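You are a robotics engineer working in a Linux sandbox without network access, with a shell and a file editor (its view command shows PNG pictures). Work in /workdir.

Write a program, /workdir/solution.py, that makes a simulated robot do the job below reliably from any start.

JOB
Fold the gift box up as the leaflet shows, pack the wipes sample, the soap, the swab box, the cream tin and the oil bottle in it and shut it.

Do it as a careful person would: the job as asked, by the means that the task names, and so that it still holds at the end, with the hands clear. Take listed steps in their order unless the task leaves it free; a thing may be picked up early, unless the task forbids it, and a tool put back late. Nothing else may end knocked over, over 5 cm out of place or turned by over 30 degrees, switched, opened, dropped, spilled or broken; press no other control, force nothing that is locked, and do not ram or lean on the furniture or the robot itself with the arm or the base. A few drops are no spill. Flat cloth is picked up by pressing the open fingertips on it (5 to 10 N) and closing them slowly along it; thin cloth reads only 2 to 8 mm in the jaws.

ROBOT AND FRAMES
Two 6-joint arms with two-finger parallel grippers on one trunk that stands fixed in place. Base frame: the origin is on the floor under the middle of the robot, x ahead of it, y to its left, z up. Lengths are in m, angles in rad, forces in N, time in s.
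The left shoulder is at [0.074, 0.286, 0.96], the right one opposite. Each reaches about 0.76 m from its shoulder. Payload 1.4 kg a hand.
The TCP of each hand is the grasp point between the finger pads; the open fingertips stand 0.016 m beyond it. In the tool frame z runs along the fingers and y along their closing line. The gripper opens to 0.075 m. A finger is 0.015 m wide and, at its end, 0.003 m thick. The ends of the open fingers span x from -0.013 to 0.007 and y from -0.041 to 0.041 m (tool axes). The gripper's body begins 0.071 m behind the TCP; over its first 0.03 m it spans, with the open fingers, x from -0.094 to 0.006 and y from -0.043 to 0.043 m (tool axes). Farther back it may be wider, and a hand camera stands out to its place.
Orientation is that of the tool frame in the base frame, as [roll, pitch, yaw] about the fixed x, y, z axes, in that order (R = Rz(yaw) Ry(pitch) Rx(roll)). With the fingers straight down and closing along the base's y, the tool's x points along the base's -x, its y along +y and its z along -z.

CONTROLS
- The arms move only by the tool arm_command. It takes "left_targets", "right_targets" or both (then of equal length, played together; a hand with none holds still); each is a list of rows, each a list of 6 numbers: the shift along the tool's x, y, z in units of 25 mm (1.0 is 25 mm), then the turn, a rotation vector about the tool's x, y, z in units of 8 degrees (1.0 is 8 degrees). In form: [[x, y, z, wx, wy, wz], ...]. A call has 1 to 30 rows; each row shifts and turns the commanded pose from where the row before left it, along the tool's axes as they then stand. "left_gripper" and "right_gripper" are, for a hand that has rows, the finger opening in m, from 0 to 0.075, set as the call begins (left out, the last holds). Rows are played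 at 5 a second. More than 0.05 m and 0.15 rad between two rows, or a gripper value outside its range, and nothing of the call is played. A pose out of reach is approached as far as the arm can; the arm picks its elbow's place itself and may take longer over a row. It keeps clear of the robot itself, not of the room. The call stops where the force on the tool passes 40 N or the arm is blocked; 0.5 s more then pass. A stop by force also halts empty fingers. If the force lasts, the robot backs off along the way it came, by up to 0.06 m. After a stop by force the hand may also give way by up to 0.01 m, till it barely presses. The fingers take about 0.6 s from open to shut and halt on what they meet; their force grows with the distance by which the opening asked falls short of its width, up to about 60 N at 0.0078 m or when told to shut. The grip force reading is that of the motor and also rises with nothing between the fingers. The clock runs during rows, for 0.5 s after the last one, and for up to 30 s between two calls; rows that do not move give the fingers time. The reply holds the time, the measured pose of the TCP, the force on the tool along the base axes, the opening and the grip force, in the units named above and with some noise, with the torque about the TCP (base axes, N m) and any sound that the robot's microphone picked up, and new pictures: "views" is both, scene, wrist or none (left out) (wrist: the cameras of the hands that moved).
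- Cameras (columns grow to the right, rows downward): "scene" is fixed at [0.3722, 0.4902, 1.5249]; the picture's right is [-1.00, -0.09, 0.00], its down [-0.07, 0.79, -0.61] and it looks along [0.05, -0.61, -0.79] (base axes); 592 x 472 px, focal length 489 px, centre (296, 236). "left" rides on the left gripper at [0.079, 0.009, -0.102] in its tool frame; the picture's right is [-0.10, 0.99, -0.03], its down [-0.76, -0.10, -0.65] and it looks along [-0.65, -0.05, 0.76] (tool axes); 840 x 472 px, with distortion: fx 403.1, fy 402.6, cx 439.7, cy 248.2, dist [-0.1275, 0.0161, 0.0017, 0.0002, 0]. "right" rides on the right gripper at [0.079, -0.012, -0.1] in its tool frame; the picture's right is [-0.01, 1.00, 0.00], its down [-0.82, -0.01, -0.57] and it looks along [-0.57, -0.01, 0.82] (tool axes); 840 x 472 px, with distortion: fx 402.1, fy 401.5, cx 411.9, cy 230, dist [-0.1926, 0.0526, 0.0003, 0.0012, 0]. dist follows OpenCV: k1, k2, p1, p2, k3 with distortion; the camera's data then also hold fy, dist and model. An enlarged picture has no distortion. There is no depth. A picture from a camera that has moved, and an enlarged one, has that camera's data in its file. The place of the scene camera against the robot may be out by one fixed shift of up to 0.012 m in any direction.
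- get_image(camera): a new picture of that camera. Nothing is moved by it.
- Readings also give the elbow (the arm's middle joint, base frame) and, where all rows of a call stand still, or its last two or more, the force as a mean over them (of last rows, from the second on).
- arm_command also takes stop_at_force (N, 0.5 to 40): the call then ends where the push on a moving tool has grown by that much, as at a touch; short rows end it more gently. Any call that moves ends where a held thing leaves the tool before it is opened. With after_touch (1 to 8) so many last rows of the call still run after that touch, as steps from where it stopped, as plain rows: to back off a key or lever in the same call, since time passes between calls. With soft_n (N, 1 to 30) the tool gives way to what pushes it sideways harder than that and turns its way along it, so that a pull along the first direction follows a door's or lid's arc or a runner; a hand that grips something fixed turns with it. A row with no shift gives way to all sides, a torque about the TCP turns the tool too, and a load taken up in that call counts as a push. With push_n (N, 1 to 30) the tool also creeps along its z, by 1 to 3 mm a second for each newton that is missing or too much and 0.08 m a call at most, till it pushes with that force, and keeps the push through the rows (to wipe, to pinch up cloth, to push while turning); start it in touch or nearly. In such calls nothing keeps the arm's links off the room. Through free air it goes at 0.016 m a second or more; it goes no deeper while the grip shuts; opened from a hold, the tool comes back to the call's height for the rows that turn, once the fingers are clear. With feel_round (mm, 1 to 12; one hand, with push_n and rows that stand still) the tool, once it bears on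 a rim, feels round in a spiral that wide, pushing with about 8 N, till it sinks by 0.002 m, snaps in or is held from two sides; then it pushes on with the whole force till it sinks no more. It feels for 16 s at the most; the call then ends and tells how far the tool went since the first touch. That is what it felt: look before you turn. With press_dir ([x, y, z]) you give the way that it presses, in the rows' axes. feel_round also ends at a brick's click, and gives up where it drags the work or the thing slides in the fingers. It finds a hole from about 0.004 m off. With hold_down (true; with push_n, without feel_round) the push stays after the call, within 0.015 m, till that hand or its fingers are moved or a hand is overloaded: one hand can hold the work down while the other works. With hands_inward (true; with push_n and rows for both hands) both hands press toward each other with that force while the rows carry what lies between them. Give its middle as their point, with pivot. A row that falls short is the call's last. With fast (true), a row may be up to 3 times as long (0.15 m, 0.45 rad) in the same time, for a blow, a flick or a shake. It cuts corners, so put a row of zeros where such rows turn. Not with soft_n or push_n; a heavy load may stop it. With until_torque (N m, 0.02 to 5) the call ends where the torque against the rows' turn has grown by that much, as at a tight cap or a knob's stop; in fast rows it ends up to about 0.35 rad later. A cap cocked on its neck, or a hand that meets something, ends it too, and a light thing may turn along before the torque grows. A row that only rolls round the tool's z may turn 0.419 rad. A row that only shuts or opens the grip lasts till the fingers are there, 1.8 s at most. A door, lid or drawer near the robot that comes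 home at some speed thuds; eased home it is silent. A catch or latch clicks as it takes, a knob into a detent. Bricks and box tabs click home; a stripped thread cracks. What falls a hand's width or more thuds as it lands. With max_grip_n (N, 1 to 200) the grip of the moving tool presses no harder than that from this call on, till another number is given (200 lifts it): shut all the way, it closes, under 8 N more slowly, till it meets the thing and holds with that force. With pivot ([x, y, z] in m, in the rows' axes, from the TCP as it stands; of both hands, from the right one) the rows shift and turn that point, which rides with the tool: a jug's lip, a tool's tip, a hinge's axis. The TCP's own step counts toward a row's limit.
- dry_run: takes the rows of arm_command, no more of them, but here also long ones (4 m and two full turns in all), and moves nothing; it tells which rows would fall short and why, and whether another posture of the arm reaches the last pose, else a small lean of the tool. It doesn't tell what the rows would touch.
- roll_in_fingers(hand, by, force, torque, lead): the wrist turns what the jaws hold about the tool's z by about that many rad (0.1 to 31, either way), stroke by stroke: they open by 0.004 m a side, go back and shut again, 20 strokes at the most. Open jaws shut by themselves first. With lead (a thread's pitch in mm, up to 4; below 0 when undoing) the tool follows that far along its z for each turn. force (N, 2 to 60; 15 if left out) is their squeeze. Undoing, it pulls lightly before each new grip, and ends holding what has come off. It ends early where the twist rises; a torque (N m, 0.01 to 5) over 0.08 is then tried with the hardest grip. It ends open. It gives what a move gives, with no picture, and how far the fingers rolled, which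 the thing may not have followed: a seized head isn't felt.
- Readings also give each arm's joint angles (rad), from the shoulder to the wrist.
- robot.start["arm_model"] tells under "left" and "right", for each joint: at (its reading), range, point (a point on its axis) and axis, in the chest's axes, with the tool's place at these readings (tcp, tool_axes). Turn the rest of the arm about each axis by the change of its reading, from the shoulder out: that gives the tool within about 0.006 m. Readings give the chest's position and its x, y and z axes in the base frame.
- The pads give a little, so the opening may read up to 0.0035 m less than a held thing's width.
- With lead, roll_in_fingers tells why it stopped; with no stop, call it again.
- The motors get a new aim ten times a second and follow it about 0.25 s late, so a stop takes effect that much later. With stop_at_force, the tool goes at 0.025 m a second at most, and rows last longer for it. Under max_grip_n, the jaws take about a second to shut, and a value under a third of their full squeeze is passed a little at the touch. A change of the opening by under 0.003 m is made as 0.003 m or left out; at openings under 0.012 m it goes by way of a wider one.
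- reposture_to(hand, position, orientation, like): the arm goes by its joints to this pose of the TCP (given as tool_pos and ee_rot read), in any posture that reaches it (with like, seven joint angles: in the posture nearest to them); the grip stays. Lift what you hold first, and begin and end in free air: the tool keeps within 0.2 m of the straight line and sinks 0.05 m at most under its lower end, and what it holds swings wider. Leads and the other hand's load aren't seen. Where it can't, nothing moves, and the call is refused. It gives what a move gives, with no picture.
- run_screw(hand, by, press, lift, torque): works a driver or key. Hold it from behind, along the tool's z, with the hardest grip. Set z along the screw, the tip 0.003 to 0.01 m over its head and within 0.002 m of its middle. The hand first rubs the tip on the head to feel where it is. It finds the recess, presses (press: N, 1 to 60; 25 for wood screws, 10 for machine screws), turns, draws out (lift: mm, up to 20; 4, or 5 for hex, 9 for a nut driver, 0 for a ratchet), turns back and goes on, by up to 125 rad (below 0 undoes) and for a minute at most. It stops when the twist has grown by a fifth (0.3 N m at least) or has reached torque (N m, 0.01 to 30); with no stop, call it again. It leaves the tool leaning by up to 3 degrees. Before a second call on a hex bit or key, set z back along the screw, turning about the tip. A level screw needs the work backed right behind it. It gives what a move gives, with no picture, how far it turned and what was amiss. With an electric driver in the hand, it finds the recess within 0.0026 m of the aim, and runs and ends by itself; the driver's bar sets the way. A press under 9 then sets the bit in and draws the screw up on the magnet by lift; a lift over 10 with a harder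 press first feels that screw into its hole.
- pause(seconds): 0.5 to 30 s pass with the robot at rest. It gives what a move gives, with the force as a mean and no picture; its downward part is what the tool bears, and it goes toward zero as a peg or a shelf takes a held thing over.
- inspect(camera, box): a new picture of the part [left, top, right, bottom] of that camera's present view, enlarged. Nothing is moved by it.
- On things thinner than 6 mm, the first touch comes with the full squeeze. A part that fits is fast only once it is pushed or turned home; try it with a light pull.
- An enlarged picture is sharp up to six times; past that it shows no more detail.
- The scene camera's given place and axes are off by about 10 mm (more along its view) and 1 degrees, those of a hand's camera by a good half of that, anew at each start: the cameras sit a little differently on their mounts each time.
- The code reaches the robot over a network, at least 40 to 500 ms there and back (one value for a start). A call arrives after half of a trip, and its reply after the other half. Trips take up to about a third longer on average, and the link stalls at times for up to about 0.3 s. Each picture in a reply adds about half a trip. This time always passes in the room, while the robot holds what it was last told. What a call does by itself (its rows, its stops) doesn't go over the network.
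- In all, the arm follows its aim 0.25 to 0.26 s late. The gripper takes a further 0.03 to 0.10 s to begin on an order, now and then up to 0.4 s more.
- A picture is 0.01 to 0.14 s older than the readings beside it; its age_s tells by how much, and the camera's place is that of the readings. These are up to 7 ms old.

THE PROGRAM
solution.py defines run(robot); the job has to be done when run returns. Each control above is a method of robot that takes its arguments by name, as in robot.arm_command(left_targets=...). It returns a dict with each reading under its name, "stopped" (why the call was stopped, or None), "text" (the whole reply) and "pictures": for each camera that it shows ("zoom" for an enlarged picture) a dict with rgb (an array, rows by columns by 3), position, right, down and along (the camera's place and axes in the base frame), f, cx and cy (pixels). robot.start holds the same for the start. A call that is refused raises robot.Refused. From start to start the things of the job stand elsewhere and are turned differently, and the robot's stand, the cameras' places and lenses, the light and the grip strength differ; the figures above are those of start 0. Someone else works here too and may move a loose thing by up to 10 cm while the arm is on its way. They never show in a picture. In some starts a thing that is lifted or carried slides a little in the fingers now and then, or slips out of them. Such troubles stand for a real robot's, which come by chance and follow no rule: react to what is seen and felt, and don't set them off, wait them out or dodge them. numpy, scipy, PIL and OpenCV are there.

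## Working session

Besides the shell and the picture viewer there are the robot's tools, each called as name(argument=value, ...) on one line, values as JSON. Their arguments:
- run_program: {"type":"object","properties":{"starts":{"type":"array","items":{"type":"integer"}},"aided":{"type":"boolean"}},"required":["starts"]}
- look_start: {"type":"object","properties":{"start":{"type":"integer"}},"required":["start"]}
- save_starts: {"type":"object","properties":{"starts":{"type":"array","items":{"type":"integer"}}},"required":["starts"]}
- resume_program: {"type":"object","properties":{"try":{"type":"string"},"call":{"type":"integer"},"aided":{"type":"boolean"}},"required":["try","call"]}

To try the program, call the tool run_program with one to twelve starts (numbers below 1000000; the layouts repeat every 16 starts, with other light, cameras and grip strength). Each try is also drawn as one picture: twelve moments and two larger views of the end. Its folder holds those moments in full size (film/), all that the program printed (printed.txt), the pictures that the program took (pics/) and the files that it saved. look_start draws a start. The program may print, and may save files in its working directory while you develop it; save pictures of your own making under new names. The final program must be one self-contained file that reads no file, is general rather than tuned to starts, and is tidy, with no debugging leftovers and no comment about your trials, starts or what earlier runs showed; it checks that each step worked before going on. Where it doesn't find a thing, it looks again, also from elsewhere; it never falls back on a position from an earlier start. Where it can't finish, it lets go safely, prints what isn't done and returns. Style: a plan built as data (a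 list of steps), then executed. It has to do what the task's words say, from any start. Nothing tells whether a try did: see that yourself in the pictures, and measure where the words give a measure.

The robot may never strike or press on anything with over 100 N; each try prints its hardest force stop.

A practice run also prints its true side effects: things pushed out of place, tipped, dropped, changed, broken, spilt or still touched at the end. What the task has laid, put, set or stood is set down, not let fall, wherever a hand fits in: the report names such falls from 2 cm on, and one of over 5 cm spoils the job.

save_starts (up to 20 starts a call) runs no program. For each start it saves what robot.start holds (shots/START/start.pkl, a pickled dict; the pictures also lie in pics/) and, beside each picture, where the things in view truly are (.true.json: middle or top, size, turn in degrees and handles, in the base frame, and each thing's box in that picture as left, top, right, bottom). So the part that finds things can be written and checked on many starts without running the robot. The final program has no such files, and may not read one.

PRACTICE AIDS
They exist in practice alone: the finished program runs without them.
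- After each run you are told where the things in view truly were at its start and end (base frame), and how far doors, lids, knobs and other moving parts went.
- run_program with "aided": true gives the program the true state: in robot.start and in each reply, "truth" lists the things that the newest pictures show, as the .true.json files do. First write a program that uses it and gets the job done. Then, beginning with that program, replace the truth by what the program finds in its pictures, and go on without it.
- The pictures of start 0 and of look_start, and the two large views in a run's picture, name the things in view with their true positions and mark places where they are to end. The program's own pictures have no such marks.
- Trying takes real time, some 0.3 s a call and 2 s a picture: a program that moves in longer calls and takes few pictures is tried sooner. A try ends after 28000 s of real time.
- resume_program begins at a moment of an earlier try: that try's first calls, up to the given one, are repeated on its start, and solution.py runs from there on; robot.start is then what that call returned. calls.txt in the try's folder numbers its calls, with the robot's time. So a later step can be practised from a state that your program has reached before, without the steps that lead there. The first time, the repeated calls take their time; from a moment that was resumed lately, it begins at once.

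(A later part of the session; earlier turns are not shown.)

```bash
cd /workdir && cat src/a_geom.py src/b_arm.py src/c_box.py
```

```text
"""Folds the gift box, packs the five gifts into it and shuts it.

Lengths are in mm, angles in degrees, forces in N and moments in N mm. Poses are 4 x 4 matrices;
most functions also take stacks of them.
"""
from dataclasses import dataclass
from functools import partial
from itertools import product

import cv2
import numpy as np
from scipy.optimize import least_squares
from scipy.sparse import csr_matrix
from scipy.sparse.csgraph import dijkstra
from scipy.spatial.transform import Rotation

HANDS = ('left', 'right')
SPINS = (0, 180)
OTHER = {'left': 'right', 'right': 'left'}


class Mishap(Exception):
    """A step went wrong, and may be tried again."""


# ---------------------------------------------------------------- poses

def at(x=0., y=0., z=0.):
    pose = np.tile(np.eye(4), np.broadcast(x, y, z).shape + (1, 1))
    pose[..., 0, 3], pose[..., 1, 3], pose[..., 2, 3] = x, y, z
    return pose


def cos(angle):
    return np.cos(np.radians(angle))


def sin(angle):
    return np.sin(np.radians(angle))


def atan2(y, x):
    return np.degrees(np.arctan2(y, x))


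def wrap(angle):
    return (angle + 180) % 360 - 180


def turn(axis, angle):
    i, j = (axis + 1) % 3, (axis + 2) % 3
    pose = np.tile(np.eye(4), np.shape(angle) + (1, 1))
    pose[..., i, i] = pose[..., j, j] = cos(angle)
    pose[..., j, i] = sin(angle)
    pose[..., i, j] = -pose[..., j, i]
    return pose


def rx(angle):
    return turn(0, angle)


def ry(angle):
    return turn(1, angle)


def rz(angle):
    return turn(2, angle)


def inv(pose):
    return np.linalg.inv(pose)


def norm(vectors):
    return np.linalg.norm(vectors, axis=-1)


def carry(pose, points):
    """The points (n x 3) as the pose places them."""
    return np.asarray(points, float) @ np.swapaxes(pose[..., :3, :3], -1, -2) + pose[..., None, :3, 3]


def from_vector(vector):
    """The pose given by a shift and a rotation vector."""
    pose = at(*vector[:3])
    pose[:3, :3] = cv2.Rodrigues(np.radians(vector[3:]))[0]
    return pose


def to_vector(pose):
    return np.concatenate([pose[..., :3, 3], Rotation.from_matrix(pose[..., :3, :3]).as_rotvec(degrees=True)], -1)


def blend(start, end, share):
    return start @ from_vector(to_vector(inv(start) @ end) * share)
# ---------------------------------------------------------------- arms
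# The hand's frame has its origin between the fingertips, z up the fingers, x along their closing
# line and y toward the camera.

TOOL_TO_HAND = at(z=16) @ rx(180) @ rz(-90)
WRIST_TO_HAND = at(166.3, 0, -44) @ ry(90) @ TOOL_TO_HAND
LINKS = [(at(), 2), (at(20), 1), (at(z=264), 1), (at(245, 0, 60), 1), (at(74), 2), (at(), 0)]
SHOULDER = {'left': at(60, 300, 960), 'right': at(60, -300, 960)}
JOINT_RANGE = np.array([[-148, -88, -68, -88, -88, -118], [148, 118, 85, 88, 88, 118]])
JOINT_STIFFNESS = np.radians([70e3, 70e3, 65e3, 12e3, 10.5e3, 10e3])
HAND_BALLS = np.array([[0, 0, 6], [0, -20, 41], [0, -44, 81], [0, -44, 116], [0, -44, 156], [0, 85, 124], [0, 40, 124]])
BALL_RADII = np.array([14, 27, 50, 47, 35, 20, 15, 40] + [40, 42, 42, 42] + [45, 45, 45, 55])
OF_HAND, OF_FOREARM, OF_UPPER_ARM = slice(0, 8), slice(8, 12), slice(12, 16)
TRUNK = np.array([160, 440, 852])


def arm_frames(hand, joints):
    """The frame after each joint, then that of the hand."""
    frames = [SHOULDER[hand]]
    for i, (link, axis) in enumerate(LINKS):
        frames.append(frames[-1] @ link @ turn(axis, joints[..., i]))
    return frames[1:] + [frames[-1] @ WRIST_TO_HAND]


def hand_pose(hand, joints):
    return arm_frames(hand, joints)[-1]


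def joints_for(hand, pose):
    """Inverse kinematics. For a pose out of reach the elbow is given past its stretched angle."""
    wrist = inv(SHOULDER[hand]) @ pose @ inv(WRIST_TO_HAND)
    swing = atan2(wrist[..., 1, 3], wrist[..., 0, 3])
    wrist = rz(-swing) @ wrist
    pitch = wrap(atan2(-wrist[..., 2, 0], wrist[..., 0, 0]) - 90) + 90
    yaw = np.degrees(np.arcsin(np.clip(wrist[..., 1, 0], -1, 1)))
    roll = atan2(-wrist[..., 1, 2], wrist[..., 1, 1])
    out, up = wrist[..., 0, 3] - 20 - 74 * cos(pitch), wrist[..., 2, 3] + 74 * sin(pitch)
    forearm = np.hypot(245, 60)
    stretch = (out ** 2 + up ** 2 - 264 ** 2 - forearm ** 2) / (2 * 264 * forearm)
    bend = np.degrees(np.arccos(np.clip(stretch, -1, 1))) - 100 * np.maximum(stretch - 1, 0)
    shoulder = atan2(out, up) - atan2(forearm * sin(bend), 264 + forearm * cos(bend))
    elbow = bend - atan2(245, 60)
    return np.stack([swing, shoulder, elbow, pitch - shoulder - elbow, yaw, roll], -1)


def joint_room(joints):
    """Degrees left to the nearest joint stop, or to a nearly stretched elbow."""
    to_stop = np.minimum(joints - JOINT_RANGE[0], JOINT_RANGE[1] - joints).min(-1)
    return np.minimum(to_stop, (joints[..., 2] + 62) / 2)


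def strained(hand, joints, force, moment):
    """The aims at which the soft joints, standing at these angles, exert this load at the fingertips."""
    frames = arm_frames(hand, joints)
    torques = [(frame[..., :3, axis] * (moment + np.cross(frames[-1][..., :3, 3] - frame[..., :3, 3], force))).sum(-1)
               for frame, (_, axis) in zip(frames, LINKS)]
    return joints + np.stack(torques, -1) / JOINT_STIFFNESS


def arm_balls(hand, joints):
    """Middles of the balls that enclose the hand, the forearm and the upper arm."""
    frames = arm_frames(hand, joints)
    forearm = carry(frames[2], [[245 * share, 0, 60 * min(1, 4 * share)] for share in (1, .75, .5, .25)])
    upper_arm = carry(frames[1], [[0, 0, z] for z in (264, 176, 88, 0)])
    return np.concatenate([carry(frames[-1], HAND_BALLS), frames[4][..., None, :3, 3], forearm, upper_arm], -2)


def arms_apart(balls, others, own=slice(None), theirs=slice(None)):
    gaps = norm(balls[..., own, None, :] - others[..., None, theirs, :]) - BALL_RADII[own, None] - BALL_RADII[theirs]
    return gaps.min((-1, -2))


def trunk_room(balls):
    """The least gap between the hand and the trunk, the mast behind the shoulders or its own arm."""
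    hand = balls[..., OF_HAND, :]
    beyond = np.stack([hand[..., 0], np.abs(hand[..., 1]), hand[..., 2]], -1) - TRUNK
    to_trunk = norm(np.maximum(beyond, 0)) + np.minimum(beyond.max(-1), 0)
    gaps = np.minimum(to_trunk, hand[..., 0] - 10) - BALL_RADII[OF_HAND]
    return np.minimum(gaps.min(-1), arms_apart(balls, balls, OF_HAND, OF_UPPER_ARM))


class Arm:
    """Tells how an arm truly stands for a reading, and what to command for a true pose."""

    ERROR_SPREAD = np.array([1, 1, 1, 3, 3, 1] + [6, 6, 6, .4, .4, .4] + [5, 5, 5, .7, .7, .7])

    def __init__(self, hand):
        self.hand = hand
        self.errors = np.zeros(18)

    def mount(self):
        return SHOULDER[self.hand] @ from_vector(self.errors[6:12]) @ inv(SHOULDER[self.hand])

    def true_pose(self, read):
        return self.mount() @ hand_pose(self.hand, joints_for(self.hand, read) + self.errors[:6])

    def true_camera(self, read, camera):
        return self.true_pose(read) @ inv(read) @ camera @ from_vector(self.errors[12:])

    def joints(self, pose):
        return joints_for(self.hand, inv(self.mount()) @ pose) - self.errors[:6]

    def command(self, pose, force, moment):
        """The pose to command so that the soft arm comes to this pose, exerting this load."""
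        joints = strained(self.hand, self.joints(pose), force, moment)
        return hand_pose(self.hand, np.clip(joints, *(JOINT_RANGE * .995)))


def read_pose(reply, hand):
    tool = at(*np.multiply(reply[hand + '_tool_pos'], 1000))
    tool[:3, :3] = Rotation.from_euler('xyz', reply[hand + '_ee_rot']).as_matrix()
    return tool @ TOOL_TO_HAND


class Driver:
    """Sends paths to the robot and keeps track of what it was last told."""

    def __init__(self, robot):
        self.robot = robot
        self.reply = robot.start
        self.commanded = {hand: self.read(hand) for hand in HANDS}

    def read(self, hand):
        return read_pose(self.reply, hand)

    def opening(self, hand):
        return self.reply[hand + '_opening'] * 1000

    def joints(self, hand):
        return joints_for(hand, self.commanded[hand])

    def rows_through(self, hand, poses, stride=40, swing=8):
        """The path through the poses, cut into rows of at most that shift and turn."""
        rows, last = [], self.commanded[hand]
        for pose in poses:
            step = to_vector(inv(last) @ pose)
            count = int(max(norm(step[:3]) / stride, norm(step[3:]) / swing)) + 1
            rows += [blend(last, pose, (i + 1) / count) for i in range(count)]
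            last = pose
        return rows

    def play(self, hand, rows, opening=None, squeeze=200):
        """Plays the rows of a hand; without an opening its grip stays as it is."""
        grip = {} if opening is None else {hand + '_gripper': min(opening, 75) / 1000, 'max_grip_n': squeeze}
        for first in range(0, len(rows), 30):
            poses = np.array([self.commanded[hand], *rows[first:first + 30]])
            tools = poses @ inv(TOOL_TO_HAND)
            targets = (to_vector(inv(tools[:-1]) @ tools[1:]) / [25, 25, 25, 8, 8, 8]).tolist()
            try:
                self.reply = self.robot.arm_command(**{hand + '_targets': targets}, **grip)
            except self.robot.Refused as refusal:
                raise Mishap(f'a move was refused ({refusal})') from None
            self.commanded[hand], grip = poses[-1], {}
            short = [f'{key}: {value}' for key, value in self.reply.items() if 'out of reach' in key]
            if self.reply['stopped'] or short:
                self.commanded[hand] = self.read(hand)
                raise Mishap(f"a move ended early ({self.reply['stopped'] or short[0]})")

    def wait(self, seconds):
        self.reply = self.robot.pause(seconds=seconds)
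# ---------------------------------------------------------------- the box
# The box's frame lies on the table under the middle of its floor, with x to the box's right and y
# toward the lid. A panel's outline is given as it lies in the flat blank.

HALF_BOARD = 1.5


@dataclass
class Panel:
    parent: str
    hinge: tuple
    heading: float
    outline: np.ndarray


def mirrored(half):
    return np.array(half + [(-x, y) for x, y in reversed(half)], float)


def make_panels():
    panels = {
        'floor': Panel(None, (0, 0), 0, mirrored([(121.5, -64), (121.5, 64)])),
        'front wall': Panel('floor', (0, -64), -90, mirrored([(123, -109.1), (123, -64)])),
        'wall top': Panel('front wall', (0, -109.1), -90, mirrored([(118.5, -115.9), (118.8, -109.1)])),
        'inner wall': Panel('wall top', (0, -115.9), -90, mirrored([(115.9, -157.6), (118.5, -115.9)])),
        'back wall': Panel('floor', (0, 64), 90, mirrored([(121.6, 64), (121.6, 109.2)])),
        'lid': Panel('back wall', (0, 109.2), 90, mirrored([(117.8, 109.2), (117.8, 227.2)])),
        'flap': Panel('lid', (0, 227.2), 90, mirrored([(112.4, 227.2), (100.7, 263.2)])),
    }
    for side, sign in (('left', -1), ('right', 1)):
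        for name, parent, (x, y), heading, outline in (
                ('side', 'floor', (121.5, 0), 90 - 90 * sign,
                 [(121.5, -60.7), (166.6, -60.7), (166.6, 60.7), (121.5, 60.7)]),
                ('front ear', side + ' side', (144.8, -60.7), -90,
                 [(124.9, -60.7), (124.9, -118.3), (154.7, -118.3), (164.7, -98.3), (164.7, -60.7)]),
                ('back ear', side + ' side', (144.8, 60.7), 90,
                 [(124.9, 60.7), (164.8, 60.7), (164.8, 92.4), (155.2, 112.3), (124.9, 112.3)]),
                ('wing', 'lid', (117, 181), 90 - 90 * sign,
                 [(117.8, 114.9), (124.9, 116.5), (132.1, 121.4), (142.7, 133.7), (154.1, 156), (154.1, 205.8),
                  (117.8, 220.2)])):
            panels[f'{side} {name}'] = Panel(parent, (sign * x, y), heading, (np.array(outline) * [sign, 1])[::sign])
    return panels


PANELS = make_panels()
FLAT = {name: 0. for name in PANELS if name != 'floor'}
BLANK = mirrored([
    (49.5, -157.6), (51.4, -160.4), (82.8, -160.4), (84.4, -157.6), (115.9, -157.6), (118.5, -118.3), (154.7, -118.3),
    (164.7, -98.3), (164.7, -60.7), (166.6, -60.7), (166.6, 60.7), (164.8, 60.7), (164.8, 92.4), (155.2, 112.3),
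    (118, 112.3), (117.8, 114.9), (124.9, 116.5), (132.1, 121.4), (142.7, 133.7), (154.1, 156), (154.1, 205.8),
    (117.8, 220.2), (117.8, 227.2), (112.4, 227.2), (100.7, 263.2)])
FLAT_CREASE = {name: at(*panel.hinge) @ rz(panel.heading) for name, panel in PANELS.items()}
FROM_CREASE = {name: inv(pose) for name, pose in FLAT_CREASE.items()}


def panel_frames(angles):
    """For each panel, the pose that takes its flat outline to the middle of the folded board."""
    frames = {'floor': at(z=HALF_BOARD)}
    for name in FLAT:
        frames[name] = frames[PANELS[name].parent] @ FLAT_CREASE[name] @ ry(-angles[name]) @ FROM_CREASE[name]
    return frames


def crease(name, angles=FLAT):
    """The frame on the middle of a panel's crease: x out along its parent, z to the inside.

    The panel folds by ry(-angle), and a hand leans outward by ry(lean).
    """
    return panel_frames(angles)[PANELS[name].parent] @ FLAT_CREASE[name]


def along_edges(outline, spacing, margin):
    """Points on an outline, and its outward normals there."""
    points, normals = [], []
    for start, end in zip(outline, np.roll(outline, -1, 0)):
        length = norm(end - start)
        if length > 2.5 * margin:
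            dx, dy = (end - start) / length
            for run in np.linspace(margin, length - margin, int(length / spacing) + 2):
                points.append([start[0] + dx * run, start[1] + dy * run, 0])
                normals.append([dy, -dx, 0])
    return np.array(points), np.array(normals)


def within(outline, points, margin=0):
    """Which of the points lie inside a convex outline."""
    edges = np.roll(outline, -1, 0) - outline
    normals = np.c_[edges[:, 1], -edges[:, 0]] / norm(edges)[:, None]
    return (points[..., :2] @ normals.T <= (outline * normals).sum(1) + margin).all(-1)


def spread_over(outline, spacing):
    grid = np.array(list(product(range(-170, 170, spacing), range(-160, 270, spacing), [0])))
    return np.r_[along_edges(outline, spacing, .1)[0], grid[within(outline, grid, -4)]]


PANEL_POINTS = {name: spread_over(panel.outline, 14) for name, panel in PANELS.items()}


def box_points(angles, names=PANELS):
    frames = panel_frames(angles)
    return np.concatenate([carry(frames[name], PANEL_POINTS[name]) for name in names])


def hangs_on(name, root):
    return name is not None and (name == root or hangs_on(PANELS[name].parent, root))


@dataclass
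class Gift:
    size: tuple
    slot: tuple

    @property
    def corners(self):
        return np.array([[-1, -1, 0], [1, -1, 0], [1, 1, 0], [-1, 1, 0]]) * self.size / 2

    def gap(self, points):
        """How far these points, given in its own frame, are from it."""
        return norm(np.maximum(np.abs(points) - np.multiply(self.size, [.5, .5, 1]), 0))


GIFTS = {
    'wipes sample': Gift((72, 52, 22), (-76, 4, 90)),
    'soap': Gift((60, 40, 20), (-8, -20, 0)),
    'swab box': Gift((70, 34, 18), (-5, 32, 0)),
    'cream tin': Gift((48, 48, 18), (74, 27, 90)),
    'oil bottle': Gift((76, 34, 18), (68, -23, 0)),
}
```

```bash
cd /workdir && cat src/f_ops.py
```

```text
# ---------------------------------------------------------------- knacks
# A knack is a list of moves in the box's frame. `spin` (0 or 180) tells which way round the hand is.

@dataclass
class Key:
    """A pose of the hand and the load that it exerts; the force acts at `point`, else between the fingertips."""
    pose: np.ndarray
    force: tuple = (0, 0, 0)
    moment: tuple = (0, 0, 0)
    point: tuple = None

    def placed(self, frame):
        lever = np.zeros(3) if self.point is None else self.point - self.pose[:3, 3]
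        return Key(frame @ self.pose, frame[:3, :3] @ self.force, frame[:3, :3] @ (self.moment + np.cross(lever, self.force)))


@dataclass
class Move:
    hand: str
    frame: np.ndarray
    keys: list
    opening: float = None
    squeeze: float = 200
    stride: float = 20
    swing: float = 5.7
    wait: float = 0
    holds: tuple = None
    trims: int = 0
    arrive: bool = False

    def __post_init__(self):
        self.keys = [key.placed(self.frame) for key in self.keys]


def down(force):
    return 0, 0, -force


def inward(moment):
    """The moment that folds a panel, in the frame of its crease."""
    return 0, -moment, 0


def ramp(value, full):
    return float(np.clip(value / full, 0, 1))


def arrive(hand, frame, pose, opening):
    return Move(hand, frame, [Key(pose)], opening, arrive=True)


def reach_in(hand, pose, opening):
    """Moves that bring the hand to a pose along its fingers, slowly at the end."""
    return [arrive(hand, pose, at(z=52), opening), Move(hand, pose, [Key(at(z=z)) for z in (38, 28, 20, 13, 7, 3, 0)])]


def along_crease(name, x, y):
    """Where along a panel's crease this point of the flat blank lies."""
    return carry(FROM_CREASE[name], [[x, y, 0]])[0, 1]


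def breadth(name):
    return carry(FROM_CREASE[name], PANEL_POINTS[name])[:, 0].max()


def nip_ear(angles, ear, hand, spin):
    """Bends a flat ear up: one fingertip stands behind its crease, the other finger rolls its edge up."""
    behind, press, top = 11, 21, 34
    span = behind + breadth(ear)
    frame = crease(ear, angles) @ at(y=along_crease(ear, np.sign(PANELS[ear].hinge[0]) * (148 if 'back' in ear else 142), 0))
    stand = (-behind, 0, HALF_BOARD)

    def key(lean, opening, rise=0, force=0, moment=0):
        pose = at(z=rise) @ at(*stand) @ ry(lean) @ at(opening / 2 + 1) @ rz(spin)
        return Key(pose, (-.27 * force, 0, -force), inward(moment), stand)

    landing = ((13, 0), (6, 0), (2.5, 0), (0, 2), (0, 6), (0, 11), (0, 16), (0, press))
    return [
        arrive(hand, frame, key(3, span + 5, 35).pose, span + 5),
        Move(hand, frame, [key(3.6, span + 5, *step) for step in landing]),
        Move(hand, frame, [key(3.6, span - 2, 0, press)] * 6, opening=0, squeeze=16),
        Move(hand, frame, [key(-lean, span - 2, 0, press, 120 * ramp(lean, 15)) for lean in (8, 16, 24, top)], swing=1.2, holds=(45, 72)),
        Move(hand, frame, [key(-top, span - 2, *step) for step in (*landing[::-1], (45, 0))], opening=75)]


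def lever_side(angles, ear, hand, spin, top):
    """Starts a side wall's fold, holding its raised ear by the edges."""
    side = PANELS[ear].parent
    frame = crease(side) @ at(y=along_crease(side, 0, np.sign(PANELS[ear].hinge[1]) * (35 + breadth(ear))))

    def key(angle, load=0, out=0):
        return Key(at(z=5 * load) @ ry(-angle) @ at(23.3, 0, 2.5 + out) @ rz(spin), down(.5 * load), inward(220 * load))

    rest = .4 * top
    return [
        *reach_in(hand, frame @ key(0, 0, -1.5).pose, 56),
        Move(hand, frame, [key(0)] * 5, opening=0, squeeze=22, holds=(33, 44)),
        Move(hand, frame, [key(angle, ramp(angle + 4, 20)) for angle in np.linspace(0, top, 13)], swing=3, wait=4),
        Move(hand, frame, [key(top + (rest - top) * ease, 1 - ease) for ease in np.linspace(.2, 1, 5)]),
        Move(hand, frame, [key(rest)] * 3 + [key(rest, 0, 50)], opening=54)]


def clamp_over(angles, name, goal, moment, press, wait, hand, spin, lean, tilt):
    """Straddles a half-raised panel, shuts the fingers on its faces and leans it inward."""
    frame = crease(name, angles)
    raised = atan2(frame[2, 0], frame[2, 2])
    frame, start = frame @ ry(raised), angles[name] + raised
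    lean = min(lean, 90 - start)
    outer = breadth(name) * cos(lean + start) + 9
    depth = max(10, ((outer + 3) * sin(lean) + 1.5 - frame[2, 3]) / cos(lean) + abs(tilt) / 9)
    grip = breadth(name) * (1 - sin(lean + start)) + depth
    inner = depth * cos(lean + start) / sin(lean + start) - 11
    astride = ry(lean) @ at((outer + inner) / 2, 0, depth) @ rz(spin) @ rx(-tilt)

    def key(angle, load, out=0):
        return Key(ry(-angle) @ at(grip + out) @ ry(90) @ rz(spin) @ rx(-tilt), down(press * load), inward(moment * load), (0, 0, 0))

    shut = key(90 - lean, ramp(90 - lean - start, 20))
    return [
        *reach_in(hand, frame @ astride, outer - inner),
        Move(hand, frame, [shut] * 4, opening=0, squeeze=55, stride=4, holds=(.8, 9)),
        Move(hand, frame, [key(angle, ramp(angle - start, 20)) for angle in np.linspace(90 - lean, goal, 12)], wait=wait),
        Move(hand, frame, [key(goal - 30 * ease, 1 - ease) for ease in (.25, .5, .75, 1)]),
        Move(hand, frame, [key(goal - 30, 0)] * 2 + [key(goal - 30, 0, 55)], opening=25)]


def leaning(heading, lean, spin):
    """The hand's turn when it leans toward this heading."""
    return rz(heading) @ ry(lean) @ rz(spin)


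def hold_down(hand, x, y, stance, press=15):
    """Moves that press the card on the table with shut fingers, and moves that end this."""
    frame = at(x, y, 2 * HALF_BOARD)
    keys = [Key(at(z=rise) @ stance, down(force)) for rise, force in
            ((17, 0), (7, 0), (2, 0), (0, 3), (0, 8), (0, (8 + press) / 2), (0, press))]
    above = stance @ at(z=75)
    return [arrive(hand, frame, above, 0), Move(hand, frame, keys)], [Move(hand, frame, keys[-3::-2] + [Key(above)])]


def ear_grip(angles, ear, spin, angle, spare):
    """The pose, in the frame of its crease, of a hand that holds an ear from above, `spare` farther out than need be."""
    upright = rx(-90 * np.sign(crease(ear, angles)[2, 1])) @ rz(90 + spin)
    reach, depth = (24, 7) if upright[0, 1] < 0 else (35, 4)
    return ry(-angle) @ at(reach + spare) @ upright @ at(z=spare / 2 - depth)


def twist_ear(angles, ear, hand, spin, goal=158, wait=16, press=0):
    """Takes the ear of a standing side by its faces, from above, and turns it inward."""
    frame, start = crease(ear, angles), angles[ear]

    def key(angle, load=0, rise=0):
        pose = ear_grip(angles, ear, spin, angle, 10) @ at(z=rise)
        return Key(pose, -frame[2, :3] * press * load, inward(130 * load), (0, 0, 0))

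    back = max(start, .62 * goal) if goal > start else goal + 15
    return [
        *reach_in(hand, frame @ key(start).pose, 26),
        Move(hand, frame, [key(start)] * 3, opening=0, squeeze=40, holds=(.8, 6)),
        Move(hand, frame, [key(angle, ramp(angle - start, 20)) for angle in np.linspace(start, goal, 20)], swing=8.3, wait=wait),
        Move(hand, frame, [key(goal + (back - goal) * ease, 1 - ease) for ease in np.linspace(.125, 1, 8)], swing=8.3),
        Move(hand, frame, [key(back)] * 2 + [key(back, 0, 55)], opening=22)]


def tip_box(angles, ear, hand, spin, top, wait=4):
    """Starts the fold of the front or back wall: holding an ear, it tips the box over that wall's crease."""
    hinge = crease('front wall' if 'front' in ear else 'back wall')
    grip = inv(hinge) @ crease(ear, angles) @ ear_grip(angles, ear, spin, angles[ear], 0)
    square = {**angles, PANELS[ear].parent: 85}
    held = inv(hinge) @ crease(ear, square) @ ear_grip(square, ear, spin, 85, 0)

    def key(angle, load):
        return Key(ry(angle) @ blend(grip, held, ramp(angle, 30)), down(9 * load), inward(-330 * load), (0, held[1, 3], 0))

    return [
        *reach_in(hand, hinge @ grip, 26),
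        Move(hand, hinge, [Key(grip)] * 3, opening=0, holds=(.8, 6)),
        Move(hand, hinge, [key(angle, ramp(angle + 4, 20)) for angle in np.linspace(0, top, 13)], swing=4, wait=wait),
        Move(hand, hinge, [key(top * (1 - ease), max(0, 1 - 2 * ease)) for ease in np.linspace(.1, 1, 10)], swing=4),
        Move(hand, hinge, [Key(grip)] * 2 + [Key(grip @ at(z=55))], opening=22)]


SHUT_FINGERS = np.array([(side * np.interp(z, FINGER_HEIGHTS, FINGER_THICKNESS), 6 - share * finger_width(z), z)
                         for z in range(0, 70, 2) for side in (-1, 1) for share in np.linspace(0, 1, 7)])


def push_on(angles, name, reach, along, stance, moment):
    """The key at which the shut fingers fold a panel by its outer face, their tips that far from its crease."""
    face = crease(name, angles) @ ry(-angles[name])
    cloud = SHUT_FINGERS @ (face[:3, :3].T @ stance[:3, :3]).T + [reach, along, 0]
    cloud = cloud[within(PANELS[name].outline, carry(FLAT_CREASE[name], cloud))]
    touch = cloud[cloud[:, 2].argmax()]
    tip, point = carry(face, [[reach, along, -HALF_BOARD - touch[2]], [*touch[:2], -HALF_BOARD]])
    return Key(at(*tip) @ stance, face[:3, 2] * moment / max(touch[0], .8 * reach), point=point)


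def eased(key, share):
    return Key(key.pose, np.multiply(key.force, share), np.multiply(key.moment, share), key.point)


def raise_front(angles, hand, spin, tilt):
    """Pushes the front wall upright with shut fingers."""
    def key(wall, moment):
        stance = leaning(-90, 58 - 25 * ramp(wall - 20, 60), spin) @ rx(-tilt)
        return push_on({**angles, 'front wall': wall}, 'front wall', 33, 0, stance, moment)

    start = min(angles['front wall'], 60)
    entry = at(y=-40) @ key(start, 0).pose
    entry[2, 3] = max(entry[2, 3] - 3, 3)
    back = [key(86 - 36 * ease, 260 * (1 - ease) ** 2) for ease in (.25, .5, .75, 1)]
    return [
        arrive(hand, at(), at(0, -20, 45) @ entry, 0),
        Move(hand, at(), [Key(at(z=8) @ entry), Key(entry)]),
        Move(hand, at(), [Key(at(y=38) @ entry)] + [key(wall, 260 * ramp(wall - start, 22)) for wall in np.linspace(start + 5, 86, 12)], wait=8),
        Move(hand, at(), back + [Key(at(0, -45, 15) @ back[-1].pose)])]


def tuck_front(angles, hand, spin, tilt):
    """Presses the inner wall down with one finger, then pinches it to the front wall till its tabs click home."""
    frame = crease('front wall')

    def key(inside, height, opening, lean, push=0, press=0):
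        tip = (-inside, 0, height)
        return Key(at(*tip) @ ry(lean) @ at(opening / 2) @ rz(spin) @ rx(-tilt), (-push, 0, -press), point=tip)

    raising = [key(22 - out, 64, 46, 46, 3 * ramp(35 - out, 35), 2 * ramp(35 - out, 35)) for out in (45, 35, 25, 15, 7, 0)]
    home = key(8, 15, 10, 0, 0, 6)
    return [
        arrive(hand, frame, key(-55, 90, 46, 46).pose, 46),
        Move(hand, frame, [key(-45, 64, 46, 46)]),
        Move(hand, frame, raising),
        Move(hand, frame, [key(28, 58, 46, 36, 2, 4), key(30, 50, 46, 26, 1, 7)], stride=6, swing=4),
        Move(hand, frame, [key(29, 42, 46, 21, 0, 11), key(27, 35, 46, 18, 0, 13), key(25, 29, 46, 17, 0, 15)], stride=4),
        Move(hand, frame, [key(24, 27, 29, 17, 2, 14)] * 3, opening=28, squeeze=40),
        Move(hand, frame, [key(16, 20, 19, 9, 3, 10)] * 3, opening=16, squeeze=40),
        Move(hand, frame, [home] * 5, opening=0),
        Move(hand, frame, [Key(home.pose)] * 3 + [Key(at(z=45) @ home.pose), Key(at(50, 0, 75) @ home.pose)], opening=36)]


def push_over(angles, name, goal, moment, wait, hand, spin, heading):
    """Folds a wing or the flap right over while the lid is pressed on the table."""
    flat = {**angles, 'back wall': 0, 'lid': 0}
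    along = along_crease(name, 0, 192)
    stance = leaning(heading, 45, spin)
    keys = [push_on({**flat, name: angle}, name, 25, along, stance, moment) for angle in np.linspace(10, goal, 24)]
    keys = [key for key in keys if key.pose[2, 3] > 3]
    first = eased(keys[0], 0)
    entry = at(*rz(heading)[:3, 0] * 55) @ first.pose
    back = [push_on({**flat, name: goal - 60 * ease}, name, 25, along, stance, moment * (1 - ease)) for ease in (.2, .4, .6, .8, 1)]
    return [
        arrive(hand, at(), at(z=60) @ entry, 0),
        Move(hand, at(), [Key(at(z=6) @ entry), Key(at(z=2) @ first.pose)]),
        Move(hand, at(), keys[:7]), Move(hand, at(), keys[7:14]), Move(hand, at(), keys[14:], wait=wait),
        Move(hand, at(), back + [Key(at(*crease(name)[:2, 0] * 12, 0) @ back[-1].pose), Key(at(z=100) @ entry)])]


def slide_box(angles, wall, hand, spin, way):
    """Takes a standing wall from above and slides the box through the poses of the way."""
    grip = crease(wall) @ ry(-max(angles[wall], 88)) @ at(20, 0, 3.4 * (wall == 'front wall')) @ ry(90) @ rz(spin)
    return [
        *reach_in(hand, grip, 30),
        Move(hand, grip, [Key(at())] * 3, opening=0, squeeze=25, holds=(.8, 14)),
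        Move(hand, at(), [Key(pose @ grip) for pose in [*way, way[-1]]], stride=16, swing=4),
        Move(hand, way[-1] @ grip, [Key(at())] * 2 + [Key(at(z=55))], opening=30)]


def drag_blank(hand, y, spin, way):
    """Presses the open fingertips on the flat blank and drags it through the poses of the way."""
    stand = at(0, y, 2 * HALF_BOARD) @ rz(spin)
    pull = 3 * way[-1][:3, 3] / max(norm(way[-1][:3, 3]), 1) + down(6)
    return [
        *reach_in(hand, stand, 75),
        Move(hand, at(), [Key(stand, down(3)), Key(stand, down(6))] + [Key(pose @ stand, pull) for pose in [*way, way[-1]]], stride=12),
        Move(hand, way[-1] @ stand, [Key(at(), down(3)), Key(at()), Key(at(z=55))])]


def take(gift, hand, spin, tilt):
    grasp, width = at(z=5 + abs(tilt) / 9) @ rz(90 + spin) @ rx(-tilt), gift.size[1]
    return [
        *reach_in(hand, grasp, width + 22),
        Move(hand, at(), [Key(grasp)] * 5, opening=0, squeeze=8, holds=(width - 8, width + 5)),
        Move(hand, at(), [Key(at(z=65) @ grasp)], holds=(width - 8, width + 5))]


def put(gift, hand, spin, tilt, frame=at()):
    grasp, width = at(z=5 + abs(tilt) / 9) @ rz(90 + spin) @ rx(-tilt), gift.size[1]
    return [
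        Move(hand, frame, [Key(at(z=65) @ grasp)], holds=(width - 8, width + 5), arrive=True),
        Move(hand, frame, [Key(at(z=z) @ grasp) for z in (30, 18, 9, 4, 1)] + [Key(grasp, down(1.5))]),
        Move(hand, frame, [Key(grasp)] * 3 + [Key(at(z=70) @ grasp)], opening=width + 6)]
```

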